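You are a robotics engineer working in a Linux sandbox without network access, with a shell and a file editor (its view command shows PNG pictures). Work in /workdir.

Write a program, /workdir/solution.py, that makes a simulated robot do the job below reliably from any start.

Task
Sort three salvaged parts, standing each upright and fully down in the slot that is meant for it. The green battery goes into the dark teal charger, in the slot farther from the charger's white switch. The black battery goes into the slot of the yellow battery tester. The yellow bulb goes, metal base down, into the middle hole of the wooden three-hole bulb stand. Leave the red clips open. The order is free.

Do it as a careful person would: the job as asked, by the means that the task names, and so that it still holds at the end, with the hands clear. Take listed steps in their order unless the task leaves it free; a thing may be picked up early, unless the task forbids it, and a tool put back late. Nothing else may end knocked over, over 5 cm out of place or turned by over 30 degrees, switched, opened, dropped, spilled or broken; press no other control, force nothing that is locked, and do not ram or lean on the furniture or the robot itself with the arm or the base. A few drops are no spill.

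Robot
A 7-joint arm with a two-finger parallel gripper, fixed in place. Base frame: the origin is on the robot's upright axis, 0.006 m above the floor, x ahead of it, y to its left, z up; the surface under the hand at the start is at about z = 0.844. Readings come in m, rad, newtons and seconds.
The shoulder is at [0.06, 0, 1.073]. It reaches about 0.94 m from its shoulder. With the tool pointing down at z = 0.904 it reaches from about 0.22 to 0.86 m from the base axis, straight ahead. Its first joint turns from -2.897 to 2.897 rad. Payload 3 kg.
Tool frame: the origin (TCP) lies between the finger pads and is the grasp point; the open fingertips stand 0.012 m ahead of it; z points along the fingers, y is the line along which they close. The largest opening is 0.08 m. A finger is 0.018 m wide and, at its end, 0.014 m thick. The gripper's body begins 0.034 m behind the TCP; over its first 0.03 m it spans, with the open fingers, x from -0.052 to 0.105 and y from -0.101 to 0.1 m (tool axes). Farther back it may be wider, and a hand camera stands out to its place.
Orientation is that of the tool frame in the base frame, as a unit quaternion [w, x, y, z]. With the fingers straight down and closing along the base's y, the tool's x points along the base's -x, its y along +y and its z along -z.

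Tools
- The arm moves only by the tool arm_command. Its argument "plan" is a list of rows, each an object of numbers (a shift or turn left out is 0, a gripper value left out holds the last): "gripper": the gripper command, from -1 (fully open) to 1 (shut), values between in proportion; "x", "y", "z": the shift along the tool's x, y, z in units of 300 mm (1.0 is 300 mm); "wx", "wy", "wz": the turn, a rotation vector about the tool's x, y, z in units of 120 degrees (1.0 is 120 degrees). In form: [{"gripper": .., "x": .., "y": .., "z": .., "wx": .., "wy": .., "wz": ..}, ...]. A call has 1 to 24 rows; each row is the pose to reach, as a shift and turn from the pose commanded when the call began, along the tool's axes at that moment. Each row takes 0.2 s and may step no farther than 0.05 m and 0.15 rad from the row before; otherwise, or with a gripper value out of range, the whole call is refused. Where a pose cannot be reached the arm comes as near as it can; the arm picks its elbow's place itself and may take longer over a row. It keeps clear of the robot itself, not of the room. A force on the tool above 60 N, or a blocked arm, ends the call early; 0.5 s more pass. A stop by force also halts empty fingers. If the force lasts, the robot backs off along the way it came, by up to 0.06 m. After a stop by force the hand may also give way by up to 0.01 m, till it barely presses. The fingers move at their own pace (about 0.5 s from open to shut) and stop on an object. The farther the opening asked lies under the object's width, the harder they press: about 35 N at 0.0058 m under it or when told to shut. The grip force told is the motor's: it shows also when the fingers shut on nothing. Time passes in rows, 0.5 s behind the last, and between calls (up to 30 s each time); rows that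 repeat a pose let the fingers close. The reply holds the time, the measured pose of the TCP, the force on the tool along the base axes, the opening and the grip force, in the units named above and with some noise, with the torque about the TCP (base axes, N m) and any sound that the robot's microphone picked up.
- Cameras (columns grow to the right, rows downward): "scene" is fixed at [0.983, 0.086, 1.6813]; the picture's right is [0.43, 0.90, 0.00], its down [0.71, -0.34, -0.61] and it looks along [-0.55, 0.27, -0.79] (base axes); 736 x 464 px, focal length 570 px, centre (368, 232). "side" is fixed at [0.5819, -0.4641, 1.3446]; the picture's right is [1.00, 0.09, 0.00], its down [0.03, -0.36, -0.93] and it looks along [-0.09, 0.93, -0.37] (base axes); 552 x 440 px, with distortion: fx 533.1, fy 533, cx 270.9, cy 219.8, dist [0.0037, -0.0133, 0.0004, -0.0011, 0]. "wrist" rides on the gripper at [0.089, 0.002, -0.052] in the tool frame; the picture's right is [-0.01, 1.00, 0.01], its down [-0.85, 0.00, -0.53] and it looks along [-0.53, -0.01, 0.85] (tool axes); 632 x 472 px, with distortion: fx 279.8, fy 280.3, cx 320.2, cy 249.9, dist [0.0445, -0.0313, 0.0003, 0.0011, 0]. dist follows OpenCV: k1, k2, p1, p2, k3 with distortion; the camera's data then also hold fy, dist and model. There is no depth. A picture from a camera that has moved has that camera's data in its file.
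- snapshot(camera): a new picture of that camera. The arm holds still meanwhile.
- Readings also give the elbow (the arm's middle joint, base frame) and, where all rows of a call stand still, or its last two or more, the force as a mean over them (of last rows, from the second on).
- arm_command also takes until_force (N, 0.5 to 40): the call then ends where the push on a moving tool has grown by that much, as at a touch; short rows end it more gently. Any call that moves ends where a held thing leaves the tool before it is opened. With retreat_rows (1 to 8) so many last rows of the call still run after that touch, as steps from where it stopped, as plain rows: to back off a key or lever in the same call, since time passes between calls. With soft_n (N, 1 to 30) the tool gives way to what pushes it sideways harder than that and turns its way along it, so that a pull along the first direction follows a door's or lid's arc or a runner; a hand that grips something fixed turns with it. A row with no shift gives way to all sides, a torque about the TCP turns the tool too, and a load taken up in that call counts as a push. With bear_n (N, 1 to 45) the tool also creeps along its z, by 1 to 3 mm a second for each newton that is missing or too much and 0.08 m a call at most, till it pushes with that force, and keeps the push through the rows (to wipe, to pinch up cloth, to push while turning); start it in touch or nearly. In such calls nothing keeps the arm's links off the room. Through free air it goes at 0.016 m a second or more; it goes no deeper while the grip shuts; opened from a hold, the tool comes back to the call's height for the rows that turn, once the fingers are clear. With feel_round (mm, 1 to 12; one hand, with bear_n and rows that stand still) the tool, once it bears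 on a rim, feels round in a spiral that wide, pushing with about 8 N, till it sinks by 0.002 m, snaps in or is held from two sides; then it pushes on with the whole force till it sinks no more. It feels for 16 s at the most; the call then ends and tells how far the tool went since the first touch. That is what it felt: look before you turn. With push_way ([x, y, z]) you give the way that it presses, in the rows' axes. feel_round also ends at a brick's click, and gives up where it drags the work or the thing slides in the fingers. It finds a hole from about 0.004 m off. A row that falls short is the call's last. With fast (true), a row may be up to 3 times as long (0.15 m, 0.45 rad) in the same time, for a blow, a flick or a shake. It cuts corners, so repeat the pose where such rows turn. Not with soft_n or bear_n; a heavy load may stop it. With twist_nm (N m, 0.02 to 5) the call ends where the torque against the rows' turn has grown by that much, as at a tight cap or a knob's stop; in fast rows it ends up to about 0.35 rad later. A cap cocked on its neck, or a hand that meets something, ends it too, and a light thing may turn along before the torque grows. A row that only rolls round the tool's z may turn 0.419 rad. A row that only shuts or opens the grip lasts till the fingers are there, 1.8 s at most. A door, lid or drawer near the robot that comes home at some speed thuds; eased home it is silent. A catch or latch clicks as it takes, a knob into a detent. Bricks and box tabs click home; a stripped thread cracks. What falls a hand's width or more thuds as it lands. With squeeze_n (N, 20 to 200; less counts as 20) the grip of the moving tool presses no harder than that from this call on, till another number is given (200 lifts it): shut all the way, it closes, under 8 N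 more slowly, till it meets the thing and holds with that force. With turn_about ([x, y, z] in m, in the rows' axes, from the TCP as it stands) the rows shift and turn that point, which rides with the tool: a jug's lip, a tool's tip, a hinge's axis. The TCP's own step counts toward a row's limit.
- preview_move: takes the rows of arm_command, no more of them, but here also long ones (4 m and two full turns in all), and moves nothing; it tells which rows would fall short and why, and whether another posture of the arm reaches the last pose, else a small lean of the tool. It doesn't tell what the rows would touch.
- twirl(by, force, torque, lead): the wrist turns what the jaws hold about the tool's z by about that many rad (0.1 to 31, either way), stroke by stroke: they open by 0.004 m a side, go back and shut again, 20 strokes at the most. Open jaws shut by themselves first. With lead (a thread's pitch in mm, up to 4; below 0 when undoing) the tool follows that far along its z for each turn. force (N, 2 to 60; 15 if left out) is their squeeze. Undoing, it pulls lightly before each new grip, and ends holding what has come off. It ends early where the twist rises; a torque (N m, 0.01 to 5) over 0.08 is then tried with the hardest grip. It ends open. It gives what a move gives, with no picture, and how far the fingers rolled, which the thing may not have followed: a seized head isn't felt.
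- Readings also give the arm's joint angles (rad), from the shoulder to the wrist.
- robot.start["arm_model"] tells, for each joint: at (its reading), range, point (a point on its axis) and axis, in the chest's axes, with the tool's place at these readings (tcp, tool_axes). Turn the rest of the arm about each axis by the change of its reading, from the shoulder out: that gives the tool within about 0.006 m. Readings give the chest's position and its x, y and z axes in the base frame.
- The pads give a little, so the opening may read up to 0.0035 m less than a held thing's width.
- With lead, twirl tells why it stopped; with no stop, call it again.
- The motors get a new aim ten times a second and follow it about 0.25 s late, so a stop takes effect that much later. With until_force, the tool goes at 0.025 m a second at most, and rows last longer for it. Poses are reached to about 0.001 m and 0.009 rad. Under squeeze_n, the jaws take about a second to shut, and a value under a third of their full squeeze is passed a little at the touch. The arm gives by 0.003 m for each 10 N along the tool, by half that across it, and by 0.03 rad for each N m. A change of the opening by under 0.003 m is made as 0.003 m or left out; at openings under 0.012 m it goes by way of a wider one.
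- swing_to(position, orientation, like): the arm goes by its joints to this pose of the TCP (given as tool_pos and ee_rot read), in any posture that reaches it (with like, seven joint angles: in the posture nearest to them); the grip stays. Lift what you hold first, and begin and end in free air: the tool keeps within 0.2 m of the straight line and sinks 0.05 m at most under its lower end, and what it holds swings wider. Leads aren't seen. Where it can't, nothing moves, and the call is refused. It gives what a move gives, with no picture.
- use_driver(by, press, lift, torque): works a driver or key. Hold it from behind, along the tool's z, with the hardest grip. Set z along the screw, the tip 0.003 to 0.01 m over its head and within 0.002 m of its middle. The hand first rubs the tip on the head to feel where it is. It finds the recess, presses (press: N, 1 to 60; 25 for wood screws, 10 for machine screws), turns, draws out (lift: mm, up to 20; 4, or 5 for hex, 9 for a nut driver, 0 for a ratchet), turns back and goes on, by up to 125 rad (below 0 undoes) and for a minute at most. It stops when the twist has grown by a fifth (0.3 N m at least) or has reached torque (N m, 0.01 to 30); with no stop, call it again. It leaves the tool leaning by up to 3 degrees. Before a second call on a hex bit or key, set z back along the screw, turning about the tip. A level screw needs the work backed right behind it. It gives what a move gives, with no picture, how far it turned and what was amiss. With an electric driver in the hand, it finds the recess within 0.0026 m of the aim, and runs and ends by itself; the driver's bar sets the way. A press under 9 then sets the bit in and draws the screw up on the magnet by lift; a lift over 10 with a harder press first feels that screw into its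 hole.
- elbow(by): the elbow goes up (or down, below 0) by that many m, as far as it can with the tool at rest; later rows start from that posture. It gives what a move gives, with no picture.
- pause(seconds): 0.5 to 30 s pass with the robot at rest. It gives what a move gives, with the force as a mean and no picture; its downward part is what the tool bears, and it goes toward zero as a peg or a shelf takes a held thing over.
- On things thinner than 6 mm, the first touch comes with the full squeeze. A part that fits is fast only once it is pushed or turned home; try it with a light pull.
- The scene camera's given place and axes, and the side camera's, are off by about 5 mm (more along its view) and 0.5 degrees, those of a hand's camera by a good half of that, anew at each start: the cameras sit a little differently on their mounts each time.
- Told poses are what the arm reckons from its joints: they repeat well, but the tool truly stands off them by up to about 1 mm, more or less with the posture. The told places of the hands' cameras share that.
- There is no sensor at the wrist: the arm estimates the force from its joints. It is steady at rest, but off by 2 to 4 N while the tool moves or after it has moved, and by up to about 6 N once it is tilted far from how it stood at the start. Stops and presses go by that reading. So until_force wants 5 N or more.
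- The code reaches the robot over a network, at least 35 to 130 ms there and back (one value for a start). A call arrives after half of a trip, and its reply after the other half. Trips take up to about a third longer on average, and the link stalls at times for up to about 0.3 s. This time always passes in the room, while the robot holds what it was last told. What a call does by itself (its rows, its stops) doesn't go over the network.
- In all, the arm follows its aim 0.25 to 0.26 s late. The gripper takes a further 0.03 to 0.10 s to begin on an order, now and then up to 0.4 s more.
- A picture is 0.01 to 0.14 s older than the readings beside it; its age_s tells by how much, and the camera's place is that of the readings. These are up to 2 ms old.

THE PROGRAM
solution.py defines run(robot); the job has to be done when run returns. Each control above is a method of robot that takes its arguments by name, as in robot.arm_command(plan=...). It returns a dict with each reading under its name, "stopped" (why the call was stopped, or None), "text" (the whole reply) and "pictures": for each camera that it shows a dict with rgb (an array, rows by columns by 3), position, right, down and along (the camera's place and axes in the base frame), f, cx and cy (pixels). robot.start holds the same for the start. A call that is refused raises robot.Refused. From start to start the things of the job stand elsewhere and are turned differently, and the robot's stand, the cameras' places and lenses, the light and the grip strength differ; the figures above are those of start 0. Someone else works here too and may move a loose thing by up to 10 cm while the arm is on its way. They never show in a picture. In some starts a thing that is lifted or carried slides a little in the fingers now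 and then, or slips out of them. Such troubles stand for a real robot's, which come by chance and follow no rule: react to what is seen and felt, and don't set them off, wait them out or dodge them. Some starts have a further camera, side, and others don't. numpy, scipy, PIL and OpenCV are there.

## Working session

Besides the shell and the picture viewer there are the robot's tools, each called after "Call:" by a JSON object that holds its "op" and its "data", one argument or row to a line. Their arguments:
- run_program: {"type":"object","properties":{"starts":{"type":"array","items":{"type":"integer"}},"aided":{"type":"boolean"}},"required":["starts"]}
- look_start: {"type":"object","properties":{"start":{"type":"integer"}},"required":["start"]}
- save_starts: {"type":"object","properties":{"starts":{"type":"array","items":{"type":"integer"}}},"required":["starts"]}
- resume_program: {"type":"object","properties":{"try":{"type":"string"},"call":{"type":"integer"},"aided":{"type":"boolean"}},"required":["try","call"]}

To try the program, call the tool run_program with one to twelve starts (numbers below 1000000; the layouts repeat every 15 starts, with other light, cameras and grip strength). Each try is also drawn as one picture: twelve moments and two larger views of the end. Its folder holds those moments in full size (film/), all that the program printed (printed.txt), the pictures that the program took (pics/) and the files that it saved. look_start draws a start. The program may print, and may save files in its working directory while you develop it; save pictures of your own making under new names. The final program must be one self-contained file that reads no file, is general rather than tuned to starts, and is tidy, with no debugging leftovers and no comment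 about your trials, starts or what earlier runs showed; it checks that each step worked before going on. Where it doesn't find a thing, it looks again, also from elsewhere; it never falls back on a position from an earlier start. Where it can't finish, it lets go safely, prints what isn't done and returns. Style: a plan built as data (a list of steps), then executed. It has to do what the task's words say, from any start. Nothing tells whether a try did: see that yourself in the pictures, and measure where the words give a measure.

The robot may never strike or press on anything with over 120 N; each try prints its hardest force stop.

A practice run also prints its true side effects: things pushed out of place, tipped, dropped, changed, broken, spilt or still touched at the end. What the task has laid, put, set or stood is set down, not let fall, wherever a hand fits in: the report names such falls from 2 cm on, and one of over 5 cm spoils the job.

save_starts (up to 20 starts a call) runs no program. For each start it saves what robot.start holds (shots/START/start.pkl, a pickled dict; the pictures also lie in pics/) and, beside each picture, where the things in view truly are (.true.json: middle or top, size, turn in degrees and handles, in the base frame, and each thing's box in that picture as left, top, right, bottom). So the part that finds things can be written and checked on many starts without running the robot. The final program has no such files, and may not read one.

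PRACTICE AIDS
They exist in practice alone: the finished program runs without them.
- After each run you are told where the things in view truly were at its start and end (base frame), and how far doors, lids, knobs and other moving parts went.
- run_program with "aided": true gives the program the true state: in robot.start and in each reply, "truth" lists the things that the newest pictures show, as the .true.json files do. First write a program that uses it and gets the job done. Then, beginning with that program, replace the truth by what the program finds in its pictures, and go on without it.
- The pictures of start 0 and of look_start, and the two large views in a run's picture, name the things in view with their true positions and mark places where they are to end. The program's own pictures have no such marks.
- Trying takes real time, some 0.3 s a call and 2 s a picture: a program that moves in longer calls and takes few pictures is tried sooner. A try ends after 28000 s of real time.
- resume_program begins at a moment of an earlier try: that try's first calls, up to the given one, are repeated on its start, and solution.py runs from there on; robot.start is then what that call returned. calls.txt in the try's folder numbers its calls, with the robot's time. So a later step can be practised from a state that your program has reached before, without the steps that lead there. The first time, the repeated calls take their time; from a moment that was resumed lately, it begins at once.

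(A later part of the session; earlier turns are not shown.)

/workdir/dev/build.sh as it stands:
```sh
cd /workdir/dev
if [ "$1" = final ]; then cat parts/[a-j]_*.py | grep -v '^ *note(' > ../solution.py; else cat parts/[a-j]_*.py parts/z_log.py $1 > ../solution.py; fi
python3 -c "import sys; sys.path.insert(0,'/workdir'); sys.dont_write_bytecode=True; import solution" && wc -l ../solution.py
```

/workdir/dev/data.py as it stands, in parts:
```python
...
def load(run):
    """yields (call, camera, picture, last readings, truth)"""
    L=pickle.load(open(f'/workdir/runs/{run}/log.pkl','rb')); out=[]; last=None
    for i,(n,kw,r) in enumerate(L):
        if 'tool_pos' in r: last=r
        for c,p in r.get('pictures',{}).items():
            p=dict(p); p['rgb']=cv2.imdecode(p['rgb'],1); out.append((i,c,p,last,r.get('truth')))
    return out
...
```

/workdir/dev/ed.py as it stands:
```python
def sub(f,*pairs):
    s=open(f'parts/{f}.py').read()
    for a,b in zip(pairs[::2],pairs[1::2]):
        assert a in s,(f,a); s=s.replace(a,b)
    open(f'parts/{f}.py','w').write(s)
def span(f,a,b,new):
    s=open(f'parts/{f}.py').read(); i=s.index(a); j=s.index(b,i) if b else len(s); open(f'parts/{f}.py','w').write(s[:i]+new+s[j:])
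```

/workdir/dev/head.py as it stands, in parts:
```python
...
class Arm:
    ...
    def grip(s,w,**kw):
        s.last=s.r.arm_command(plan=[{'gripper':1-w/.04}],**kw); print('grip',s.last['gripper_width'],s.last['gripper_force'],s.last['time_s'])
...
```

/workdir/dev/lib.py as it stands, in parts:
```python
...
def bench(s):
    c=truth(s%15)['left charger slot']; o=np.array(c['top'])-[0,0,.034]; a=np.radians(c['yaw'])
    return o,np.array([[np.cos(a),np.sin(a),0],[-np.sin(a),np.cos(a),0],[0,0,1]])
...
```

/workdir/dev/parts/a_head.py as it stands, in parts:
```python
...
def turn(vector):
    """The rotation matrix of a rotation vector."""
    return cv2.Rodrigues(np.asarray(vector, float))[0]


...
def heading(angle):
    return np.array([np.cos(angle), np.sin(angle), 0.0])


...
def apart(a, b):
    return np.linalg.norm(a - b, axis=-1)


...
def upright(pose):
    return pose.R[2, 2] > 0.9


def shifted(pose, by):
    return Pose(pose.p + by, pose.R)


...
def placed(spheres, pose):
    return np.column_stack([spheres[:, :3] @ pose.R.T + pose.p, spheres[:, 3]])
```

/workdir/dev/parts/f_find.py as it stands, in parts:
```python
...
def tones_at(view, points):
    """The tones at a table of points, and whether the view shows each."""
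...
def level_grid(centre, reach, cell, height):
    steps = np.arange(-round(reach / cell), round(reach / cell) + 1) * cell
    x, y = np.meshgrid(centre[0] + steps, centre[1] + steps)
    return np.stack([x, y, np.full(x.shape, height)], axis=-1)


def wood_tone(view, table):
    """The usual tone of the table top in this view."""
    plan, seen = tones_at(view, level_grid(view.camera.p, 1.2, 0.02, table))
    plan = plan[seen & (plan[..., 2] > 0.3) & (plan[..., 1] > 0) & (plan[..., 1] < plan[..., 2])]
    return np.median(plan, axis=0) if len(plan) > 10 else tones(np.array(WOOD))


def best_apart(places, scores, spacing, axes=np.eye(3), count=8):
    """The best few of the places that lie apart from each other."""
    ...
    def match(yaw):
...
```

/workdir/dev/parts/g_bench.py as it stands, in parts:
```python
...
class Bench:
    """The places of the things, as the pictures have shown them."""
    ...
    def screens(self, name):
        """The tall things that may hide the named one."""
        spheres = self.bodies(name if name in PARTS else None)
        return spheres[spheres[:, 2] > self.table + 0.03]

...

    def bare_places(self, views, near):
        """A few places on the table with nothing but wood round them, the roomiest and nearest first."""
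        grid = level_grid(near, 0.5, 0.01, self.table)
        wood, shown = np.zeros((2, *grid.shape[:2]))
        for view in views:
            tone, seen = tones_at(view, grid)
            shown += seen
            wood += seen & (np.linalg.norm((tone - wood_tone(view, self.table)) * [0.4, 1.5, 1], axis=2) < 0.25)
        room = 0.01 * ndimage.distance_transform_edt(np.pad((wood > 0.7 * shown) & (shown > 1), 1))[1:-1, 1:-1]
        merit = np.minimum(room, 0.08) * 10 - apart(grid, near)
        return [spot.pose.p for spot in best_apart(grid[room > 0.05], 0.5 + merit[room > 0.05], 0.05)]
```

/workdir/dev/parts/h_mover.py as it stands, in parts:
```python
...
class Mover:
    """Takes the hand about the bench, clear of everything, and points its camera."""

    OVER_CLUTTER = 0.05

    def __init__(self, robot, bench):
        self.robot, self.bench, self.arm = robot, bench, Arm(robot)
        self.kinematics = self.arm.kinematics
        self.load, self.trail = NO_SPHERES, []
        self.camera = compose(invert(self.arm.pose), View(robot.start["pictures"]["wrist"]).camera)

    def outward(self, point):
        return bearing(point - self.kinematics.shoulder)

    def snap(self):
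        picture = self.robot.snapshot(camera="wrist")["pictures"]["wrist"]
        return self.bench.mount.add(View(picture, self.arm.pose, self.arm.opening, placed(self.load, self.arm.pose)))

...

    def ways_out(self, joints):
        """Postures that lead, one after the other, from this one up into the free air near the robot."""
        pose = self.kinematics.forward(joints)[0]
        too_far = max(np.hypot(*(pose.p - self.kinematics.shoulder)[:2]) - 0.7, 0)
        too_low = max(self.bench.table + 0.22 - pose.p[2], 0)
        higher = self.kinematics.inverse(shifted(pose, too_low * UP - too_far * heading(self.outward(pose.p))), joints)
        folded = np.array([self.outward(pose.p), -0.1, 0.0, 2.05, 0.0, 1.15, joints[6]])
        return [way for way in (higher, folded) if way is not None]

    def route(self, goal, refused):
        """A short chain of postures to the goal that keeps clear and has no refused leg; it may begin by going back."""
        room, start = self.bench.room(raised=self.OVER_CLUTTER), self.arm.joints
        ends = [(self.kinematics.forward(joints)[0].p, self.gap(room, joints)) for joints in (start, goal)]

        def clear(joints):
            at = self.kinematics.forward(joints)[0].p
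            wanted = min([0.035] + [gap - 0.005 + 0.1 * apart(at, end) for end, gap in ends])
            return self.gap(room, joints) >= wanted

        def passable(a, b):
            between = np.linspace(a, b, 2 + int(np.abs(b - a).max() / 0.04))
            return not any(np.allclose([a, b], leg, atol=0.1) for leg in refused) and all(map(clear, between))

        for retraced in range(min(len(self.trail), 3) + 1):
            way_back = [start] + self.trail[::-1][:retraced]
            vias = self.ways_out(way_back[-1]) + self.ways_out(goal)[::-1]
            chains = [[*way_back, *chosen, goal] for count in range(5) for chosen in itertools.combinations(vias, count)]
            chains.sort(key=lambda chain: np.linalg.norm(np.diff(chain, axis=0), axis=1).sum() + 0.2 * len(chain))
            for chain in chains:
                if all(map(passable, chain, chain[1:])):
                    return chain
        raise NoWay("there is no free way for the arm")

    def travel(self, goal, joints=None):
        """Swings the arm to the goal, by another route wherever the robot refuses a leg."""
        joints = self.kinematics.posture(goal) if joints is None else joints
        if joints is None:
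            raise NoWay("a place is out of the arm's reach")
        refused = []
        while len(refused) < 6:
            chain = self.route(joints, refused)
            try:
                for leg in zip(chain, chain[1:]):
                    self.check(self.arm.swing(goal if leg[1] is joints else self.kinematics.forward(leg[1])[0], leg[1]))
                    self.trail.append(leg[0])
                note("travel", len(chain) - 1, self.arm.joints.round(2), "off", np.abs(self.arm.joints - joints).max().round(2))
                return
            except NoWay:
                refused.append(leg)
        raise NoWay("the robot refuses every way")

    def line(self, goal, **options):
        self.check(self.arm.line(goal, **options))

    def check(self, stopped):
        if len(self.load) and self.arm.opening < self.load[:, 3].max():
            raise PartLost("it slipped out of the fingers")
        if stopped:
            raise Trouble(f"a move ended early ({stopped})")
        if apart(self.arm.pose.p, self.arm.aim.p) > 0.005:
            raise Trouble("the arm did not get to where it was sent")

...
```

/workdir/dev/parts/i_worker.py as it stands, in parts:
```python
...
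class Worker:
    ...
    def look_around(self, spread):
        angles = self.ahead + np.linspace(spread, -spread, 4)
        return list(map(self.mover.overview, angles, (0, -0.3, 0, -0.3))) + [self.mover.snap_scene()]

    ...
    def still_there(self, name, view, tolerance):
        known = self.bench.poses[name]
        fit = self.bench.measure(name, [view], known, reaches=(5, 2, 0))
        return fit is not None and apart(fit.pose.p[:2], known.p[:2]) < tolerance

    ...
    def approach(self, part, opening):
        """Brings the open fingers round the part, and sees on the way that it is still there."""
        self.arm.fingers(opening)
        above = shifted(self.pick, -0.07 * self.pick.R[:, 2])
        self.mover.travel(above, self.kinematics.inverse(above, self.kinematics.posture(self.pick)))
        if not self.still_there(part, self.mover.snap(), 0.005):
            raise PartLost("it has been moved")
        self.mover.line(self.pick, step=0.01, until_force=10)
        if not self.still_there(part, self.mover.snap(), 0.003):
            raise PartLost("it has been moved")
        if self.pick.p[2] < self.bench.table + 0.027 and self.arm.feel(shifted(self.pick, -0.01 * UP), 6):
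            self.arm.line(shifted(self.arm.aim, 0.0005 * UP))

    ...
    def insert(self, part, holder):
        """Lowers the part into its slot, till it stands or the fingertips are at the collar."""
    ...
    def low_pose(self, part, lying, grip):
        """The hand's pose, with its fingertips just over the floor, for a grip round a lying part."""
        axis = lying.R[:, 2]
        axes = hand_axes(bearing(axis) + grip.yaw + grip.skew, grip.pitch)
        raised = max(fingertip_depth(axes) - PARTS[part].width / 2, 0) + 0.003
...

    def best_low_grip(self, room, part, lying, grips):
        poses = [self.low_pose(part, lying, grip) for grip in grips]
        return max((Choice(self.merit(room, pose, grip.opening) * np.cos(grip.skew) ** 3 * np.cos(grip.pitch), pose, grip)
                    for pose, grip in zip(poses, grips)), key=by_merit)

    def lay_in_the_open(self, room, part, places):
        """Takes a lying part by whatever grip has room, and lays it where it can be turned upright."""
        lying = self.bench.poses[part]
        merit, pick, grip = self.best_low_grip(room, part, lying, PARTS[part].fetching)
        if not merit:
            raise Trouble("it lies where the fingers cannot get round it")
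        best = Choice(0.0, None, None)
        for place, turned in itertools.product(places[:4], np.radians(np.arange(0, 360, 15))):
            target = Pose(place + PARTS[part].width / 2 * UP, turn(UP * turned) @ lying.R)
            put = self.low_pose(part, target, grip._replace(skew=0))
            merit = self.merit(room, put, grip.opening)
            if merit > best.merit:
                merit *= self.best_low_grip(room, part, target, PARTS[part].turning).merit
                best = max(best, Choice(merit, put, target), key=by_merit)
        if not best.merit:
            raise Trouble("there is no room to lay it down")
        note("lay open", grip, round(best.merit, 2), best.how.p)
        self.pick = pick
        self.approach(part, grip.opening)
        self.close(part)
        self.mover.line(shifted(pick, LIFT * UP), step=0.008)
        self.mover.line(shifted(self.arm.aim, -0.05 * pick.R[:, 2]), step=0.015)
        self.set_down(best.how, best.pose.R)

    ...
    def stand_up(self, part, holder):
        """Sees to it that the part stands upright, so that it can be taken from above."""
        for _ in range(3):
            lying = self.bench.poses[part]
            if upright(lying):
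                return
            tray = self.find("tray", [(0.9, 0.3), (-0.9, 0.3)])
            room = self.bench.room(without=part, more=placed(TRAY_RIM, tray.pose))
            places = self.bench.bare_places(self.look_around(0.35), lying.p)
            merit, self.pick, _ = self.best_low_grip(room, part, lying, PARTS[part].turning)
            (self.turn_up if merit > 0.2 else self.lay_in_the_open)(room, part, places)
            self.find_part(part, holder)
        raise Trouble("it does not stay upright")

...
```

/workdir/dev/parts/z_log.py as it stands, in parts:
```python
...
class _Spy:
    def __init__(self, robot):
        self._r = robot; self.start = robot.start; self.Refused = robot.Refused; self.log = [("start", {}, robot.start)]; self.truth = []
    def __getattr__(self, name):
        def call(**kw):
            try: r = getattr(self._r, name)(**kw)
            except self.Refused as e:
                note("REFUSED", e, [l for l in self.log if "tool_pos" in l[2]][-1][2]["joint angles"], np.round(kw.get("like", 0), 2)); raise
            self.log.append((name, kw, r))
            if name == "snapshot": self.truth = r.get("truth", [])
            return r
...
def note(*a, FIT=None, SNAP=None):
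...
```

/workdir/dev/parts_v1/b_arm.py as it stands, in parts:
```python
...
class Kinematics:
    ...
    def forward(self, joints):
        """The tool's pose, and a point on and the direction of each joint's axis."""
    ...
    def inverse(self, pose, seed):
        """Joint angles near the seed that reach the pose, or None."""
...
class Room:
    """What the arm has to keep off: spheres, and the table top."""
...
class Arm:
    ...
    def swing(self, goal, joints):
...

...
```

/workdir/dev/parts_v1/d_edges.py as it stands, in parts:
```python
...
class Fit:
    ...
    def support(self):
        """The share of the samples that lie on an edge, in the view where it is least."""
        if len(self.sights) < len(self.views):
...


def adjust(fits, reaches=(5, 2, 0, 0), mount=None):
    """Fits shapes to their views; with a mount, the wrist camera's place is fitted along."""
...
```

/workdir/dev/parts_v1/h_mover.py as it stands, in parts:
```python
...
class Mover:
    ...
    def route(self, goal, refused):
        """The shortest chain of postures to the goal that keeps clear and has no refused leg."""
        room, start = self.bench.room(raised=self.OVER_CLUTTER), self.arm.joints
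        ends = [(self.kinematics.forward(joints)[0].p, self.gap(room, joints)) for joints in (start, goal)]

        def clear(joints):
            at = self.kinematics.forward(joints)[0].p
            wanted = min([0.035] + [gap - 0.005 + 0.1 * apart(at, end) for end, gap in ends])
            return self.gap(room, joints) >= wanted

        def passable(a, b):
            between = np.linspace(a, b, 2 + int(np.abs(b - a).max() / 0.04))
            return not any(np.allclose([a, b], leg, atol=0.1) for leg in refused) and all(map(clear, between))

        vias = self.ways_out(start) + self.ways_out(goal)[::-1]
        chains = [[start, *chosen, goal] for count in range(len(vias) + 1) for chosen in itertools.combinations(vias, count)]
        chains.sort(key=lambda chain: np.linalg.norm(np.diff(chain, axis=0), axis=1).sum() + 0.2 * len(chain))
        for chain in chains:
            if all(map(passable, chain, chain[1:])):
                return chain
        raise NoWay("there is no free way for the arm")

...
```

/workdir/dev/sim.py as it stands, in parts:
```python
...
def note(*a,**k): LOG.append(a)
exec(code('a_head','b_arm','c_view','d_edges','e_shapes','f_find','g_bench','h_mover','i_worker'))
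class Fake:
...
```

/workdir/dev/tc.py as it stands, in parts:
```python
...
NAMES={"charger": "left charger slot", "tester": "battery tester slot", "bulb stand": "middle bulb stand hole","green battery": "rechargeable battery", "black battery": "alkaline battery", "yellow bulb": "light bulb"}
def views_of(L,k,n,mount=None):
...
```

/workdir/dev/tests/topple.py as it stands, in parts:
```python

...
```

```bash
cd /workdir/dev; cat > /tmp/e.py <<'E'
import sys; sys.path.insert(0,'.')
from ed import *
span('h_mover','    def ways_out(','    def route(','''    def raised(self, joints):
        """A posture near this one with the hand high over the table and away from the wall."""
        pose = self.kinematics.forward(joints)[0]
        too_far = max(np.hypot(*(pose.p - self.kinematics.shoulder)[:2]) - 0.7, 0)
        too_low = max(self.bench.table + 0.22 - pose.p[2], 0)
        higher = self.kinematics.inverse(shifted(pose, too_low * UP - too_far * heading(self.outward(pose.p))), joints)
        return joints if higher is None else higher

    def ways_out(self, joints):
        """Postures that lead, one after the other, from this one up into the free air near the robot."""
        higher = self.raised(joints)
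        folded = np.array([self.outward(self.kinematics.forward(joints)[0].p), -0.1, 0.0, 2.05, 0.0, 1.15, joints[6]])
        return [higher, self.raised((higher + folded) / 2), folded]

''')
sub('h_mover','for count in range(5) for chosen','for count in range(len(vias) + 1) for chosen',
'''                    self.check(self.arm.swing(goal if leg[1] is joints else self.kinematics.forward(leg[1])[0], leg[1]))
                    self.trail.append(leg[0])
''','''                    self.swing(*leg, goal if leg[1] is joints else self.kinematics.forward(leg[1])[0])
''','''    def line(self, goal, **options):''','''    def swing(self, start, end, goal):
        """Goes along one leg in short swings, since on long ones the robot may choose a way of its own."""
        count = int(np.abs((end - start) / self.LONGEST_SWING).max())
        for joints in np.linspace(start, end, count + 2)[1:-1]:
            self.check(self.arm.swing(self.kinematics.forward(joints)[0], joints))
        self.check(self.arm.swing(goal, end))
        self.trail.append(start)

    def line(self, goal, **options):''',
'''    OVER_CLUTTER = 0.05
''','''    OVER_CLUTTER = 0.05
    LONGEST_SWING = np.array([0.6, 0.6, 0.6, 0.8, 0.6, 0.8, 1.0])
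''')
span('g_bench','    def bare_places(',None,'''    def bare_places(self, views, near):
        """A few places on the table with nothing but wood round them, the roomiest and nearest first."""
        grid = level_grid(near, 0.3, 0.01, self.table)
        wood, shown = np.zeros((2, *grid.shape[:2]))
        for view in views:
            tone, seen = tones_at(view, grid)
            shown += seen
            wood += seen & (np.linalg.norm((tone - wood_tone(view, self.table)) * [0.4, 1.5, 1], axis=2) < 0.25)
        room = 0.01 * ndimage.distance_transform_edt(np.pad((wood > 0.7 * shown) & (shown > 1), 1))[1:-1, 1:-1]
        good = (room > 0.045) & (apart(grid, near) < 0.18)
        return [spot.pose.p for spot in best_apart(grid[good], 10 * room[good] - apart(grid[good], near), 0.03)]


''')
sub('i_worker','''        if not self.still_there(part, self.mover.snap(), 0.003):''','''        if upright(self.bench.poses[part]) and not self.still_there(part, self.mover.snap(), 0.003):''',
'''            places = self.bench.bare_places(self.look_around(0.35), lying.p)
''','''            places = self.bench.bare_places(self.look_around(0.35), tray.pose.p - 0.16 * heading(self.ahead))
''',
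'''        merit, pick, grip = self.best_low_grip(room, part, lying, PARTS[part].fetching)''','''        merit, pick, grip = self.best_low_grip(room, part, lying, PARTS[part].fetching)''',
'''        poses = [self.low_pose(part, lying, grip) for grip in grips]
''','''        room = Room(room.spheres, room.table - 0.01)
        poses = [self.low_pose(part, lying, grip) for grip in grips]
''',
'''            put = self.low_pose(part, target, grip._replace(skew=0))
            merit = self.merit(room, put, grip.opening)
            if merit > best.merit:
                merit *= self.best_low_grip(room, part, target, PARTS[part].turning).merit
                best = max(best, Choice(merit, put, target), key=by_merit)
''','''            merit, put, _ = self.best_low_grip(room, part, target, [grip._replace(skew=0)])
            if merit > best.merit:
                merit *= self.best_low_grip(room, part, target, PARTS[part].turning).merit
                best = max(best, Choice(merit, put, target), key=by_merit)
''','if merit > 0.2 else','if merit > 0.3 else')
sub('z_log','''            try: r = getattr(self._r, name)(**kw)
''','''            cpu = time.process_time() - self.t
            try: r = getattr(self._r, name)(**kw)
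''','''            self.log.append((name, kw, r))
''','''            if "tool_pos" in r:
                last = [l for l in self.log if "tool_pos" in l[2]][-1][2]; self.t = time.process_time()
                extra = r["time_s"] - last["time_s"] - min(cpu, 30) - 1.05 - 1.25 * np.abs(np.subtract(r["joint angles"], last["joint angles"])).max()
                r["extra"] = extra
                if "leant" in r["text"] or "sound" in r["text"]: note("HEARD", [l for l in r["text"].split("\\n") if "leant" in l or "sound" in l])
            self.log.append((name, kw, r))
''','self.truth = []','self.truth = []; self.t = time.process_time()')
E
python3 - < /tmp/e.py; sh build.sh tests/topple.py; cat tc.py | head -30
```

```text
1698 ../solution.py
"""tc.py name runs... : replays the candidate searches of logged runs"""
import sys,glob,pickle,re,cv2,numpy as np,time
G={'note':lambda *a,**k:None}
exec(''.join(open(f).read() for f in sorted(glob.glob('parts/[a-j]_*.py'))),G); globals().update(G)
NAMES={"charger": "left charger slot", "tester": "battery tester slot", "bulb stand": "middle bulb stand hole","green battery": "rechargeable battery", "black battery": "alkaline battery", "yellow bulb": "light bulb"}
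def views_of(L,k,n,mount=None):
    out=[]
    while len(out)<n:
        if L[k][0]=='snapshot':
            cam,p=list(L[k][2]['pictures'].items())[0]; p=dict(p,rgb=cv2.imdecode(p['rgb'],1))
            r=next(L[j][2] for j in range(k,-1,-1) if 'tool_pos' in L[j][2]); w,x,y,z=r['ee_rot']
            v=View(p,Pose(np.array(r['tool_pos']),Rotation.from_quat([x,y,z,w]).as_matrix()),r['gripper_width']) if cam=='wrist' else View(p)
            if cam=='wrist' and mount is not None: v.correct(mount)
            out.insert(0,v)
        k-=1
    return out
def cases(name,runs):
    for run in runs:
        L=pickle.load(open(run+'/log.pkl','rb')); T=L[0][2].get('truth')
        if not T: continue
        t=next(x for x in T if x['name']==NAMES[name]); t=np.array(t.get('centre') or t['top'])
        table=next(x for x in T if x['name']==NAMES['tester'])['top'][2]-.028; mount=None; nm=0
        for line in open(run+'/notes.txt'):
            m=re.match(r'\[(\d+)\] mount \[(.*?)\]',line)
            if m: mount=np.array(m[2].split(),float)/1e3; nm+=1
            m=re.match(r'\[(\d+)\] candidates '+name+r' (\d)',line)
            if m and int(m[2])>1: yield run,int(m[1]),views_of(L,int(m[1]),int(m[2]),mount),t,(table if nm>1 else .85)
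if __name__=='__main__':
  name=sys.argv[1]
  for run,k,views,t,table in cases(name,sys.argv[2:]):
```

```bash
cd /workdir/dev; cat > t13.py <<'E'
from tc import *
rng=np.random.default_rng(0)
for run in sys.argv[1:]:
    L=pickle.load(open(run+'/log.pkl','rb')); T=L[0][2]['truth']; B=Bench()
    for h in('charger','tester','bulb stand'):
        t=next(x for x in T if x['name']==NAMES[h]); B.poses[h]=Pose(np.array(t['top']),turn(UP*np.radians(t['yaw'])))
    B.table=B.poses['tester'].p[2]-.028; done=set(); print(run[8:],end=' ')
    for line in open(run+'/notes.txt'):
        m=re.match(r'\[(\d+)\] mount \[(.*?)\]',line)
        if m: mount=np.array(m[2].split(),float)/1e3
        m=re.match(r"\[\d+\] STEP (\w+) \('(.*)', '(.*)'",line)
        if m: step,part,h=m.groups()
        m=re.match(r'\[(\d+)\] short (\S+)',line)
        if m and step=='insert' and float(m[2])<5:
            v=views_of(L,int(m[1]),1,mount)[0]; P=B.poses[h]; v.load=placed(THINGS[part].body,Pose(P.p-PARTS[part].foot*UP,np.eye(3))); out=[]
            for d in(0,.02,.04,.08):
                g=shifted(P,d*heading(rng.uniform(0,6.28))); f=Fit(THINGS[h].edges,g,[.006,.006,.006,0,0,.1],[v],B.screens(h),weight=.6); adjust([f],(5,2,0)); out.append('%.2f/%.0f'%(f.support(),apart(f.pose.p[:2],g.p[:2])*1e3))
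            print('|',h[:5],*out,end=' ')
    print()
E
python3 t13.py ../runs/01[0-3]*
```

```text
010_start0 | bulb  0.00/0 0.12/3 0.11/1 0.18/1 
010_start5 | charg 0.95/1 0.29/3 0.63/2 0.17/1 | bulb  1.00/0 0.38/2 0.24/3 0.13/1 
010_start6 | charg 0.99/1 0.30/1 0.35/4 0.15/2 | teste 0.62/2 0.00/0 0.02/0 0.06/1 | bulb  0.88/1 0.56/3 0.22/2 0.16/4 
010_start9 | charg 0.93/1 0.27/1 0.19/1 0.15/3 | teste 0.88/1 0.00/0 0.38/1 0.00/0 | bulb  0.00/0 0.00/0 0.00/0 0.00/0 
011_start46 | charg 0.94/1 0.16/1 0.24/3 0.29/2 | teste 0.93/1 0.00/0 0.00/0 0.00/0 | bulb  0.00/0 0.29/0 0.00/0 0.00/0 
011_start47 | charg 0.98/1 0.11/3 0.09/1 0.18/3 | teste 0.00/0 0.10/4 0.06/5 0.20/2 | bulb  0.00/0 0.00/0 0.06/0 0.07/2 
011_start48 | charg 0.91/0 0.21/2 0.17/3 0.32/4 | teste 0.00/0 0.12/0 0.03/1 0.02/0 | bulb  0.00/0 0.31/2 0.00/0 0.13/1 
011_start49 | charg 0.86/1 0.20/1 0.00/0 0.00/0 | bulb  1.00/1 0.24/1 0.17/1 0.00/0 
011_start52 | charg 0.84/1 0.21/2 0.21/5 0.31/1 | teste 0.00/0 0.05/0 0.04/3 0.00/0 | bulb  0.00/0 0.43/2 0.11/1 0.02/0 
011_start53 | charg 0.89/1 0.22/3 0.26/1 0.17/2 | teste 0.00/0 0.16/2 0.00/0 0.07/3 | bulb  0.88/2 0.43/0 0.59/1 0.15/3 
012_start49 | teste 0.50/0 0.00/0 0.00/0 0.01/2 | charg 0.86/1 0.28/2 0.49/1 0.13/1 
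012_start55 | bulb  0.88/0 0.62/2 0.44/3 0.19/2 | teste 0.00/0 0.25/1 0.03/2 0.16/3 
012_start56 | bulb  0.84/2 0.18/3 0.00/0 0.17/3 
012_start57 | bulb  0.87/1 0.21/1 0.50/2 0.00/0 | teste 0.00/0 0.05/2 0.00/0 0.00/0 | charg 0.92/1 0.19/4 0.21/3 0.00/0 
012_start58 | bulb  0.89/2 0.38/2 0.20/1 0.00/0 | teste 0.76/2 0.35/3 0.07/3 0.01/1 | charg 0.91/0 0.20/3 0.25/1 0.16/2 
012_start59 | bulb  1.00/0 0.48/1 0.07/1 0.00/0 | teste 0.64/2 0.06/0 0.02/1 0.00/0 | charg 0.85/1 0.24/3 0.28/2 0.21/3 
013_start2 | bulb  0.96/3 0.10/2 0.00/0 0.09/1 | teste 0.00/0 0.07/3 0.03/0 0.00/0 
013_start49 | bulb  1.00/0 0.00/0 0.00/0 0.09/3 | teste 0.50/1 0.03/1 0.04/3 0.07/2 | charg 0.90/1 0.24/1 0.23/2 0.23/2 
013_start56 | bulb  0.85/2 0.19/2 0.00/0 0.22/1 | teste 0.67/2 0.03/2 0.00/0 0.03/3 | charg 0.92/0 0.23/2 0.21/2 0.38/1 
```

Call:
{"op": "run_program", "data": {
  "starts": [60,63,64,66],
  "aided": true
}}

```text
start 60: the program ran to its end; ended at 735 s after 495 calls; force stops 0; side effects: none; picture: runs/018_start60/film.png
truly, at the start (base frame, m): rechargeable battery middle [0.437, 0.399, 0.873], turned -157.0 degrees; left charger slot top [0.54, 0.675, 0.878], turned -40.0 degrees; alkaline battery middle [0.448, 0.493, 0.873], turned -30.0 degrees; battery tester slot top [0.507, 0.186, 0.872], turned -46.0 degrees; light bulb middle [0.834, 0.427, 0.937], turned -40.0 degrees; middle bulb stand hole top [0.6, 0.318, 0.856], turned -53.0 degrees; battery tester clip middle [0.523, 0.201, 0.94], turned to 100.0 degrees (shut 0.0, open 100.0); battery tester button middle [0.453, 0.134, 0.875], slid to -0.0 (shut 0.0, open 0.003); battery tray middle [0.407, 0.465, 0.854], turned -24.0 degrees; light bulb middle [0.56, 0.37, 0.909], turned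 -53.0 degrees; battery tester middle [0.481, 0.161, 0.883], turned -46.0 degrees
truly, at the end (base frame, m): rechargeable battery middle [0.47, 0.405, 0.855], turned 155.0 degrees; left charger slot top [0.54, 0.675, 0.878], turned -40.0 degrees; alkaline battery middle [0.509, 0.187, 0.898], turned 124.0 degrees; battery tester slot top [0.508, 0.187, 0.872], turned -46.0 degrees; light bulb middle [0.834, 0.427, 0.937], turned -40.0 degrees; middle bulb stand hole top [0.6, 0.318, 0.856], turned -53.0 degrees; battery tester clip middle [0.524, 0.202, 0.94], turned to 100.0 degrees (shut 0.0, open 100.0); light bulb middle [0.56, 0.37, 0.909], turned -53.0 degrees; battery tester button middle [0.453, 0.134, 0.875], slid to -0.0 (shut 0.0, open 0.003); battery tester middle [0.482, 0.162, 0.883], turned -46.0 degrees; battery tray middle [0.406, 0.459, 0.854], turned -26.0 degrees; light bulb middle [0.64, 0.265, 0.909], turned -53.0 degrees; bulb stand middle [0.6, 0.318, 0.861], turned -53.0 degrees; used battery box middle [0.41, 0.608, 0.88], turned -40.0 degrees
truly, parts that move: battery tester clip turns from 0 (shut) to 100 (open) degrees: 100 at the start, 100 to 100 on the way, 100 at the end; battery tester button slides from 0 (shut) to 3 (open) mm: -0 at the start, -0 to -0 on the way, -0 at the end; battery charger switch turns from -12 (shut) to 12 (open) degrees: -12 at the start, -12 to -12 on the way, -12 at the end; right charger clip turns from 0 (shut) to 100 (open) degrees: 100 at the start, 100 to 100 on the way, 100 at the end; left charger clip turns from 0 (shut) to 100 (open) degrees: 100 at the start, 100 to 100 on the way, 100 at the end; blue cabinet drawer in the fifth row and first col slides from 0 (shut) to 95 (open) mm: 0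 at the start, 0 to 0 on the way, 0 at the end
Trying again: surveying the bench, as the tester was not found.
Trying again: standing the black battery in the tester, as it slipped out of the fingers.
Trying again: standing the green battery in the charger, as it slipped out of the fingers.
Trying again: standing the green battery in the charger, as it lies where the fingers cannot get round it.
Trying again: standing the green battery in the charger, as a move ended early (stopped in row 8: the force on the tool changed by as much as was asked; the commanded pose now lies on the row's line, as far along as the tool got).
Trying again: standing the green battery in the charger, as it lies where the fingers cannot get round it.
Trying again: standing the green battery in the charger, as it lies where the fingers cannot get round it.
Not done: standing the green battery in the charger, as a move ended early (stopped in row 8: the force on the tool changed by as much as was asked; the commanded pose now lies on the row's line, as far along as the tool got).

start 63: the program ran to its end; ended at 555 s after 367 calls; force stops 0; side effects: none; picture: runs/018_start63/film.png
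truly, at the start (base frame, m): rechargeable battery middle [0.601, 0.135, 0.877], turned -48.0 degrees; left charger slot top [0.832, 0.108, 0.882], turned -90.0 degrees; alkaline battery middle [0.601, -0.005, 0.877], turned 86.0 degrees; battery tester slot top [0.437, -0.167, 0.876], turned -77.0 degrees; light bulb middle [0.831, -0.278, 0.941], turned -90.0 degrees; middle bulb stand hole top [0.599, -0.167, 0.859], turned -106.0 degrees; battery tray middle [0.571, 0.077, 0.858], turned -92.0 degrees; used battery box middle [0.697, 0.163, 0.885], turned -90.0 degrees
truly, at the end (base frame, m): rechargeable battery middle [0.833, 0.108, 0.907], turned -9.0 degrees; left charger slot top [0.832, 0.108, 0.882], turned -90.0 degrees; alkaline battery middle [0.438, -0.168, 0.901], turned -36.0 degrees; battery tester slot top [0.437, -0.167, 0.876], turned -77.0 degrees; light bulb middle [0.831, -0.278, 0.941], turned -90.0 degrees; middle bulb stand hole top [0.599, -0.167, 0.859], turned -106.0 degrees; battery tester clip middle [0.458, -0.163, 0.944], turned to 100.0 degrees (shut 0.0, open 100.0); light bulb middle [0.617, -0.103, 0.913], turned -106.0 degrees; battery tray middle [0.581, 0.075, 0.858], turned -91.0 degrees; light bulb middle [0.581, -0.231, 0.913], turned -106.0 degrees; battery tester middle [0.402, -0.175, 0.887], turned -77.0 degrees; battery tester button middle [0.363, -0.184, 0.879], slid to -0.0 (shut 0.0, open 0.003); bulb stand middle [0.599, -0.167, 0.865], turned -106.0 degrees; used battery box middle [0.697, 0.163, 0.885], turned -90.0 degrees; right charger clip middle [0.853, 0.067, 0.95], turned to 100.0 degrees (shut 0.0, open 100.0); spare drawer knob middle [0.902, -0.042, 1.18], turned -25.0 degrees
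truly, parts that move: battery tester clip turns from 0 (shut) to 100 (open) degrees: 100 at the start, 100 to 100 on the way, 100 at the end; battery tester button slides from 0 (shut) to 3 (open) mm: -0 at the start, -0 to -0 on the way, -0 at the end; right charger clip turns from 0 (shut) to 100 (open) degrees: 100 at the start, 100 to 100 on the way, 100 at the end; left charger clip turns from 0 (shut) to 100 (open) degrees: 100 at the start, 100 to 100 on the way, 100 at the end; top left bench drawer slides from 0 (shut) to 560 (open) mm: 0 at the start, 0 to 0 on the way, 0 at the end; battery charger switch turns from -12 (shut) to 12 (open) degrees: -12 at the start, -12 to -12 on the way, -12 at the end; blue cabinet drawer in the fifth row and first col slides from 0 (shut) to 95 (open) mm: 0 at the start, 0 to 0 on the way, 0 at the end; blue cabinet drawer in the fifth row and second co slides from 0 (shut) to 95 (open) mm: 0 at the start, 0 to 0 on the way, 0 at the end
Trying again: standing the black battery in the tester, as it slipped out of the fingers.
Trying again: standing the black battery in the tester, as a move ended early (stopped in row 8: the force on the tool changed by as much as was asked; the commanded pose now lies on the row's line, as far along as the tool got).
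Trying again: standing the black battery in the tester, as it slid in the fingers.
Trying again: standing the green battery in the charger, as it slipped out of the fingers.

start 64: the program ran to its end; ended at 481 s after 318 calls; force stops 0; side effects: none; picture: runs/018_start64/film.png
truly, at the start (base frame, m): rechargeable battery middle [0.57, 0.282, 0.879], turned 52.0 degrees; left charger slot top [0.85, 0.259, 0.884], turned -87.0 degrees; alkaline battery middle [0.548, 0.162, 0.879], turned 83.0 degrees; battery tester slot top [0.454, -0.044, 0.878], turned -86.0 degrees; light bulb middle [0.867, -0.126, 0.943], turned -87.0 degrees; middle bulb stand hole top [0.628, -0.018, 0.861], turned -95.0 degrees; battery tray middle [0.592, 0.222, 0.86], turned -91.0 degrees; used battery box middle [0.713, 0.308, 0.884], turned -87.0 degrees
truly, at the end (base frame, m): rechargeable battery middle [0.85, 0.258, 0.909], turned 103.0 degrees; left charger slot top [0.85, 0.259, 0.884], turned -87.0 degrees; alkaline battery middle [0.455, -0.045, 0.903], turned 31.0 degrees; battery tester slot top [0.454, -0.044, 0.878], turned -86.0 degrees; light bulb middle [0.867, -0.126, 0.943], turned -87.0 degrees; middle bulb stand hole top [0.628, -0.018, 0.861], turned -95.0 degrees; battery tester clip middle [0.476, -0.043, 0.946], turned to 100.0 degrees (shut 0.0, open 100.0); light bulb middle [0.634, 0.047, 0.915], turned -95.0 degrees; battery tester button middle [0.378, -0.05, 0.881], slid to -0.0 (shut 0.0, open 0.003); battery tray middle [0.591, 0.221, 0.86], turned -92.0 degrees; battery tester middle [0.418, -0.047, 0.889], turned -86.0 degrees; light bulb middle [0.622, -0.084, 0.915], turned -95.0 degrees; bulb stand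 middle [0.628, -0.018, 0.867], turned -95.0 degrees; used battery box middle [0.713, 0.308, 0.884], turned -87.0 degrees
truly, parts that move: battery tester clip turns from 0 (shut) to 100 (open) degrees: 100 at the start, 100 to 100 on the way, 100 at the end; battery tester button slides from 0 (shut) to 3 (open) mm: -0 at the start, -0 to -0 on the way, -0 at the end; battery charger switch turns from -12 (shut) to 12 (open) degrees: -12 at the start, -12 to -12 on the way, -12 at the end; right charger clip turns from 0 (shut) to 100 (open) degrees: 100 at the start, 100 to 100 on the way, 100 at the end; left charger clip turns from 0 (shut) to 100 (open) degrees: 100 at the start, 100 to 100 on the way, 100 at the end; blue cabinet drawer in the fifth row and first col slides from 0 (shut) to 95 (open) mm: 0 at the start, 0 to 0 on the way, 0 at the end; blue cabinet drawer in the fifth row and second co slides from 0 (shut) to 95 (open) mm: 0 at the start, 0 to 0 on the way, 0 at the end
Trying again: standing the black battery in the tester, as it slipped out of the fingers.
Trying again: standing the green battery in the charger, as it slipped out of the fingers.

start 66: the program ran to its end; ended at 410 s after 271 calls; force stops 0; side effects: none; picture: runs/018_start66/film.png
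truly, at the start (base frame, m): rechargeable battery middle [0.621, 0.236, 0.876], turned 73.0 degrees; left charger slot top [0.857, 0.325, 0.881], turned -88.0 degrees; alkaline battery middle [0.559, 0.332, 0.876], turned 104.0 degrees; battery tester slot top [0.449, 0.037, 0.875], turned -81.0 degrees; light bulb middle [0.868, -0.06, 0.94], turned -88.0 degrees; middle bulb stand hole top [0.617, 0.044, 0.858], turned -71.0 degrees
truly, at the end (base frame, m): rechargeable battery middle [0.858, 0.325, 0.906], turned -10.0 degrees; left charger slot top [0.857, 0.325, 0.881], turned -88.0 degrees; alkaline battery middle [0.45, 0.037, 0.9], turned 135.0 degrees; battery tester slot top [0.449, 0.037, 0.875], turned -81.0 degrees; light bulb middle [0.868, -0.06, 0.94], turned -88.0 degrees; middle bulb stand hole top [0.617, 0.044, 0.858], turned -71.0 degrees; battery tester clip middle [0.47, 0.04, 0.943], turned to 100.0 degrees (shut 0.0, open 100.0); light bulb middle [0.596, 0.107, 0.912], turned -71.0 degrees; battery tester button middle [0.374, 0.025, 0.878], slid to -0.0 (shut 0.0, open 0.003); battery tester middle [0.413, 0.031, 0.886], turned -81.0 degrees; battery tray middle [0.6, 0.291, 0.857], turned -80.0 degrees; light bulb middle [0.638, -0.018, 0.912], turned -71.0 degrees; bulb stand middle [0.617, 0.044, 0.864], turned -71.0 degrees; used battery box middle [0.72, 0.376, 0.883], turned -88.0 degrees
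truly, parts that move: battery tester clip turns from 0 (shut) to 100 (open) degrees: 100 at the start, 100 to 100 on the way, 100 at the end; battery tester button slides from 0 (shut) to 3 (open) mm: -0 at the start, -0 to -0 on the way, -0 at the end; top left bench drawer slides from 0 (shut) to 560 (open) mm: 0 at the start, 0 to 0 on the way, 0 at the end; battery charger switch turns from -12 (shut) to 12 (open) degrees: -12 at the start, -12 to -12 on the way, -12 at the end; right charger clip turns from 0 (shut) to 100 (open) degrees: 100 at the start, 100 to 100 on the way, 100 at the end; left charger clip turns from 0 (shut) to 100 (open) degrees: 100 at the start, 100 to 100 on the way, 100 at the end; blue cabinet drawer in the fifth row and first col slides from 0 (shut) to 95 (open) mm: 0 at the start, 0 to 0 on the way, 0 at the end
Trying again: standing the black battery in the tester, as it slipped out of the fingers.
Trying again: standing the green battery in the charger, as it slipped out of the fingers.
```

```bash
cd /workdir; sed -n '1,/STEP find_wall/p' runs/018_start60/notes.txt | grep -v "travel\|look" | cut -c1-170 | head -50; grep -h "HEARD\|REFUS" runs/018*/notes.txt | cut -c1-150 | head; grep "lay open\|turn up\|TROUBLE" runs/018_start6[03]/notes.txt | cut -c16-170; python3 - <<'E'
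import pickle,glob,numpy as np
for run in sorted(glob.glob('/workdir/runs/018*')):
    L=pickle.load(open(run+'/log.pkl','rb'))
    e=np.array([(i,r['extra']) for i,(n,k,r) in enumerate(L) if n=='swing_to']); print(len(e),np.percentile(e[:,1],[1,50,90,99]).round(2),e[e[:,1]>.5].round(1).tolist())
E
```

```text
[0] candidates charger 1 [(0.21, array([0.54 , 0.666, 0.884]))]
[0] candidates tester 1 [(0.13, array([0.502, 0.187, 0.878]))]
[0] candidates bulb stand 1 [(0.22, array([0.596, 0.313, 0.862]))]
[0] candidates red box 1 [(0.2, array([0.477, 0.543, 0.91 ]))]
[0] candidates tray 1 [(0.16, array([0.565, 0.621, 0.87 ]))]
[0] candidates green battery 1 [(0.3, array([0.438, 0.392, 0.893]))]
[0] candidates black battery 1 [(0.3, array([0.451, 0.485, 0.895]))]
[0] candidates yellow bulb 1 [(0.26, array([0.834, 0.422, 0.959]))]
[0] STEP survey ()
[10] mount [ 0.589  1.029 -1.069  6.253 -1.735 -2.77 ] [0.614 0.409]
[10] candidates charger 5 [(1.19, array([0.531, 0.657, 0.884])), (0.11, array([0.238, 0.506, 0.884]))]
[10] candidates tester 5 [(1.97, array([0.505, 0.183, 0.878]))]
[10] candidates bulb stand 5 [(2.51, array([0.592, 0.312, 0.862])), (0.64, array([0.492, 0.374, 0.862])), (0.13, array([0.284, 0.498, 0.862]))]
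[10] candidates red box 5 [(2.44, array([0.402, 0.606, 0.91 ])), (0.2, array([0.477, 0.543, 0.91 ]))]
[10] candidates tray 5 [(2.61, array([0.399, 0.451, 0.87 ])), (0.16, array([0.567, 0.619, 0.87 ]))]
[10] candidates green battery 5 [(3.98, array([0.434, 0.397, 0.89 ]))]
[10] candidates black battery 5 [(3.44, array([0.445, 0.489, 0.892])), (0.12, array([0.883, 0.238, 0.893]))]
[10] candidates yellow bulb 5 [(2.45, array([0.838, 0.426, 0.954])), (0.16, array([0.758, 0.39 , 0.959]))]
[10] STEP calibrate ()
[18] candidates tester 3 [(1.92, array([0.507, 0.185, 0.878]))]
[18] measure tester 3 [0.508 0.186 0.871] moved [ 2.6  2.5 -7.2] support 0.22  ERR [ 0.8 -0.3 -1.2]
[18] measure tester 3 [0.508 0.186 0.871] moved [ 0.3  0.8 -7.2] support 0.20  ERR [ 0.8 -0.4 -1.2]
[18] candidates tester 1 [(0.28, array([0.51 , 0.186, 0.878]))]
[27] candidates tester 3 [(1.93, array([0.508, 0.186, 0.878]))]
[27] measure tester 3 [0.508 0.186 0.87 ] moved [-2.4 -0.2 -8.1] support 0.44  ERR [ 0.5 -0.4 -2.1]
[27] measure tester 3 [0.508 0.186 0.87 ] moved [-0.6 -0.1 -8.1] support 0.40  ERR [ 0.5 -0.4 -2.1]
[27] candidates tester 1 [(0.28, array([0.508, 0.186, 0.878]))]
[37] candidates tester 5 [(2.03, array([0.505, 0.183, 0.878]))]
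[45] candidates tester 3 [(1.92, array([0.507, 0.184, 0.878]))]
[45] measure tester 3 [0.508 0.186 0.87 ] moved [ 2.6  2.3 -7.5] support 0.37  ERR [ 0.8 -0.5 -1.5]
[45] measure tester 3 [0.508 0.186 0.87 ] moved [ 0.9  1.2 -7.5] support 0.40  ERR [ 0.8 -0.5 -1.5]
[45] candidates tester 1 [(0.28, array([0.51 , 0.186, 0.878]))]
[54] candidates tester 3 [(1.92, array([0.508, 0.186, 0.878]))]
[54] measure tester 3 [0.508 0.186 0.871] moved [-2.3 -0.3 -7.4] support 0.48  ERR [ 0.7 -0.4 -1.4]
[54] measure tester 3 [0.508 0.186 0.871] moved [-0.5 -0.2 -7.4] support 0.46  ERR [ 0.7 -0.4 -1.4]
[54] candidates tester 1 [(0.28, array([0.508, 0.186, 0.878]))]
[64] candidates tester 5 [(1.6, array([0.503, 0.184, 0.878]))]
[72] candidates tester 3 [(1.93, array([0.506, 0.184, 0.878]))]
[72] measure tester 3 [0.508 0.185 0.87 ] moved [ 5.   1.2 -7.9] support 0.42  ERR [ 0.8 -0.5 -1.9]
[72] measure tester 3 [0.508 0.185 0.87 ] moved [ 1.4  1.1 -7.9] support 0.42  ERR [ 0.8 -0.5 -1.9]
[72] candidates tester 1 [(0.28, array([0.509, 0.185, 0.878]))]
[81] candidates tester 3 [(1.92, array([0.506, 0.185, 0.878]))]
[81] measure tester 3 [0.507 0.186 0.87 ] moved [-2.1  0.6 -7.8] support 0.38  ERR [ 0.3 -0.4 -1.8]
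[81] measure tester 3 [0.507 0.186 0.87 ] moved [ 0.8  0.7 -7.8] support 0.38  ERR [ 0.3 -0.4 -1.8]
[81] candidates tester 1 [(0.28, array([0.509, 0.187, 0.878]))]
[82] TROUBLE the tester was not found
[82] STEP survey ()
[92] mount [ 0.664  0.798 -0.892  3.282 -2.342 -2.429] [0.364 0.432]
[92] candidates charger 5 [(1.3, array([0.534, 0.66 , 0.884])), (0.11, array([0.236, 0.5  , 0.884]))]
[92] candidates tester 5 [(1.98, array([0.505, 0.184, 0.878]))]
0/notes.txt:[82] TROUBLE the tester was not found
0/notes.txt:[147] TROUBLE it slipped out of the fingers
0/notes.txt:[181] lay open LowGrip(along=-0.017, aside=0, yaw=3.141592653589793, skew=0.3, pitch=0.25, opening=0.0308) 0.81 [0.343 0.283 0.851]
0/notes.txt:[227] turn up [0.244 0.363 0.886] [0.42, 0.14, 0.42, 0.41, 0.39, 0.42, 0.41, 0.42] [ 1.574  0.378 -0.015  2.333 -0.997  1.522 -0.376]
0/notes.txt:[325] TROUBLE it slipped out of the fingers
0/notes.txt:[355] TROUBLE it lies where the fingers cannot get round it
0/notes.txt:[384] lay open LowGrip(along=-0.017, aside=-0.005, yaw=-1.5707963267948966, skew=0, pitch=0, opening=0.059) 0.8 [0.352 0.277 0.851]
0/notes.txt:[390] TROUBLE a move ended early (stopped in row 8: the force on the tool changed by as much as was asked; the commanded pose now lies on the r
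0/notes.txt:[425] TROUBLE it lies where the fingers cannot get round it
0/notes.txt:[455] TROUBLE it lies where the fingers cannot get round it
0/notes.txt:[484] lay open LowGrip(along=-0.017, aside=-0.005, yaw=-1.5707963267948966, skew=0, pitch=0, opening=0.059) 0.83 [0.352 0.277 0.851]
0/notes.txt:[490] TROUBLE a move ended early (stopped in row 8: the force on the tool changed by as much as was asked; the commanded pose now lies on the r
3/notes.txt:[48] TROUBLE it slipped out of the fingers
3/notes.txt:[77] turn up [0.391 0.145 0.89 ] [0.17, 0.17, 0.17, 0.17, 0.16, 0.17, 0.15, 0.17] [ 0.951  0.305 -0.014  2.48  -1.009  1.527 -0.311]
3/notes.txt:[83] TROUBLE a move ended early (stopped in row 8: the force on the tool changed by as much as was asked; the commanded pose now lies on the ro
3/notes.txt:[115] turn up [0.384 0.146 0.89 ] [0.68, 0.67, 0.66, 0.67, 0.65, 0.65, 0.69, 0.67] [ 0.93   0.21  -0.013  2.541 -0.99   1.418 -0.347]
3/notes.txt:[126] TROUBLE it slid in the fingers
3/notes.txt:[159] turn up [0.393 0.145 0.89 ] [0.29, 0.29, 0.29, 0.29, 0.28, 0.3, 0.28, 0.3] [ 0.922  0.329 -0.013  2.422 -0.932  1.552 -0.324]
3/notes.txt:[245] TROUBLE it slipped out of the fingers
3/notes.txt:[275] lay open LowGrip(along=-0.033, aside=0, yaw=0, skew=0, pitch=0.5, opening=0.023) 0.57 [0.42  0.128 0.855]
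3/notes.txt:[313] turn up [0.451 0.049 0.89 ] [0.43, 0.43, 0.42, 0.44, 0.44, 0.36, 0.44, 0.44] [ 0.605  0.337 -0.014  2.381 -0.994  1.507 -0.369]
261 [-0.32 -0.19 -0.03  0.58] [[111.0, 0.6], [116.0, 0.6], [430.0, 0.5], [458.0, 0.5], [464.0, 0.6], [480.0, 0.6], [486.0, 0.5]]
173 [-0.33 -0.22 -0.07  0.62] [[24.0, 0.7], [51.0, 0.7], [54.0, 0.6], [111.0, 0.6], [361.0, 0.5], [363.0, 0.6]]
143 [-0.29 -0.17 -0.02  0.8 ] [[25.0, 0.8], [28.0, 0.6], [105.0, 0.8], [107.0, 0.6], [249.0, 0.8], [251.0, 0.6]]
118 [-0.3  -0.19 -0.04  0.46] [[255.0, 0.5], [256.0, 0.6]]
```

```bash
cd /workdir/dev; cat fo.py; grep mount ../runs/01[0-8]*/notes.txt | awk -F/ '{print $3,$4}' | sed 's/notes.txt://' | awk 'NR%2==0' | cut -c1-120; python3 fo.py 400 3 018_start60:18
```

```text
"""fo.py size cols run:call[,call] ... : overlays of the fits noted at those calls"""
from data import *
size,cols=int(sys.argv[1]),int(sys.argv[2]); ims=[]
for a in sys.argv[3:]:
    run,calls=a.split(':'); L=pickle.load(open(f'/workdir/runs/{run}/log.pkl','rb')); F=pickle.load(open(f'/workdir/runs/{run}/fits.pkl','rb'))
    for i,name,k,u,ok in F:
        if str(i) not in calls.split(','): continue
        rgb=cv2.imdecode(L[k][2]['pictures']['wrist']['rgb'],1)
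        c=((u.max(0)+u.min(0))/2).round(); n=int((np.ptp(u,axis=0).max()+40)//2*2); s=size/n
        im=cv2.resize(cv2.getRectSubPix(rgb,(n,n),tuple(c-.5))[...,::-1],(size,size),interpolation=cv2.INTER_CUBIC)
        for p,o in zip(u,ok): cv2.circle(im,tuple((((p-c+n/2+.5)*s-.5)*16).astype(int)),24,(0,255,0) if o else (0,0,255),-1,cv2.LINE_AA,4)
        cv2.putText(im,f'{run[4:]} {i}/{k}',(2,14),0,.5,(255,255,0),1); ims.append(im)
mont(ims,cols,'m1.png')
010_start0 [14] mount [-1.645  0.945  2.326  0.704 -1.526  2.715] [0.705 0.727 0.893] ERR [0.1 0.7 0.9]
010_start5 [13] mount [-2.596  0.666  3.287  6.98  -5.769  1.887] [0.023 0.341 0.869] ERR [-0.9  0.1  0.1]
010_start6 [17] mount [ 0.424 -1.113 -1.633  2.524  2.116  5.027] [0.773 0.886]
010_start9 [7] mount [-0.66  -0.147 -0.392  2.764  1.908 -2.778] [0.818 0.909]
011_start46 [7] mount [ 0.511 -2.304  1.744  0.315  5.817  1.64 ] [0.364 0.773]
011_start47 [7] mount [-4.08  -1.159  2.314  4.345 -1.51  -2.623] [0.318 0.909]
011_start48 [7] mount [0.016 2.872 4.76  0.238 2.106 0.359] [0.705 0.432]
011_start49 [7] mount [ 0.159  2.268 -0.496  4.869 -0.206  2.81 ] [0.455 0.227]
011_start52 [7] mount [-0.118 -0.651  3.431  4.705  2.82  -1.156] [0.568 0.5  ]
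011_start53 [7] mount [-0.263  2.791  0.341 -1.661  0.615 -2.851] [0.977 0.977]
012_start49 [9] mount [ 0.301  1.852 -0.687  2.442 -0.172  2.387] [0.364 0.409]
012_start55 [9] mount [-2.426  1.683 -0.327  0.53   2.138  1.858] [0.523 0.75 ]
012_start56 [9] mount [-2.261  0.937  0.34   2.519  5.978  4.926] [0.5   0.591]
012_start57 [9] mount [-0.543 -0.111  3.126  2.623 -0.072 -4.646] [0.273 0.455]
012_start58 [9] mount [ 0.59   0.013 -0.147  9.21  -4.141  2.515] [0.364 0.636]
012_start59 [9] mount [-3.08   2.021  7.074 10.478  5.608  0.495] [0.386 0.432]
013_start2 [9] mount [-3.61  -1.941 -6.813  8.324  1.201 -0.53 ] [0.818 0.955]
013_start49 [9] mount [ 0.5    2.322 -0.56   5.002 -1.506  3.438] [0.364 0.364]
013_start56 [9] mount [-2.221  0.942  0.316  2.745  5.652  5.406] [0.909 0.932]
014_start55 [9] mount [-2.216  1.514 -0.19  -0.807  0.74   2.428] [0.477 0.705]
014_start57 [9] mount [-0.482 -0.296  2.993  1.938  1.143 -5.438] [0.295 0.341]
014_start58 [9] mount [ 0.238 -0.672  0.131  1.733 -1.429  2.266] [0.25  0.818]
015_start55 [9] mount [-1.969  1.642 -0.272  0.234 -0.589  2.497] [0.591 0.773]
015_start57 [9] mount [ 0.007  0.195  2.809  5.445 -2.357 -3.469] [0.523 0.045]
015_start58 [9] mount [ 0.567 -0.264  0.034  5.923 -4.515  2.963] [0.    0.386]
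016_start55 [9] mount [-2.263  1.473 -0.069 -1.498  1.057  3.06 ] [0.341 0.818]
016_start57 [9] mount [-0.494 -0.321  2.815  3.404  0.266 -4.745] [0.386 0.341]
016_start58 [9] mount [ 0.427 -0.156  0.348  4.121 -3.322  2.051] [0.364 0.682]
018_start60 [10] mount [ 0.589  1.029 -1.069  6.253 -1.735 -2.77 ] [0.614 0.409]
018_start60 [109] mount [ 0.597  0.114 -0.412 -4.471 -2.098 -2.419] [0.409 0.409 0.892] ERR [0.2 0.1 0.4]
018_start63 [17] mount [ 0.092 -1.432 -3.841 -0.218 -1.121  1.776] [0.841 0.818 0.889] ERR [-0.3 -0.2 -0.3]
018_start64 [17] mount [-2.271  1.718  4.875  4.691 -2.202 -1.961] [0.523 0.386 0.892] ERR [-0.3 -0.4 -0.2]
018_start66 [17] mount [ 1.141 -0.617  8.539  6.306 -3.665  3.479] [0.636 0.386 0.878] ERR [-0.3 -0.5 -0.2]
```

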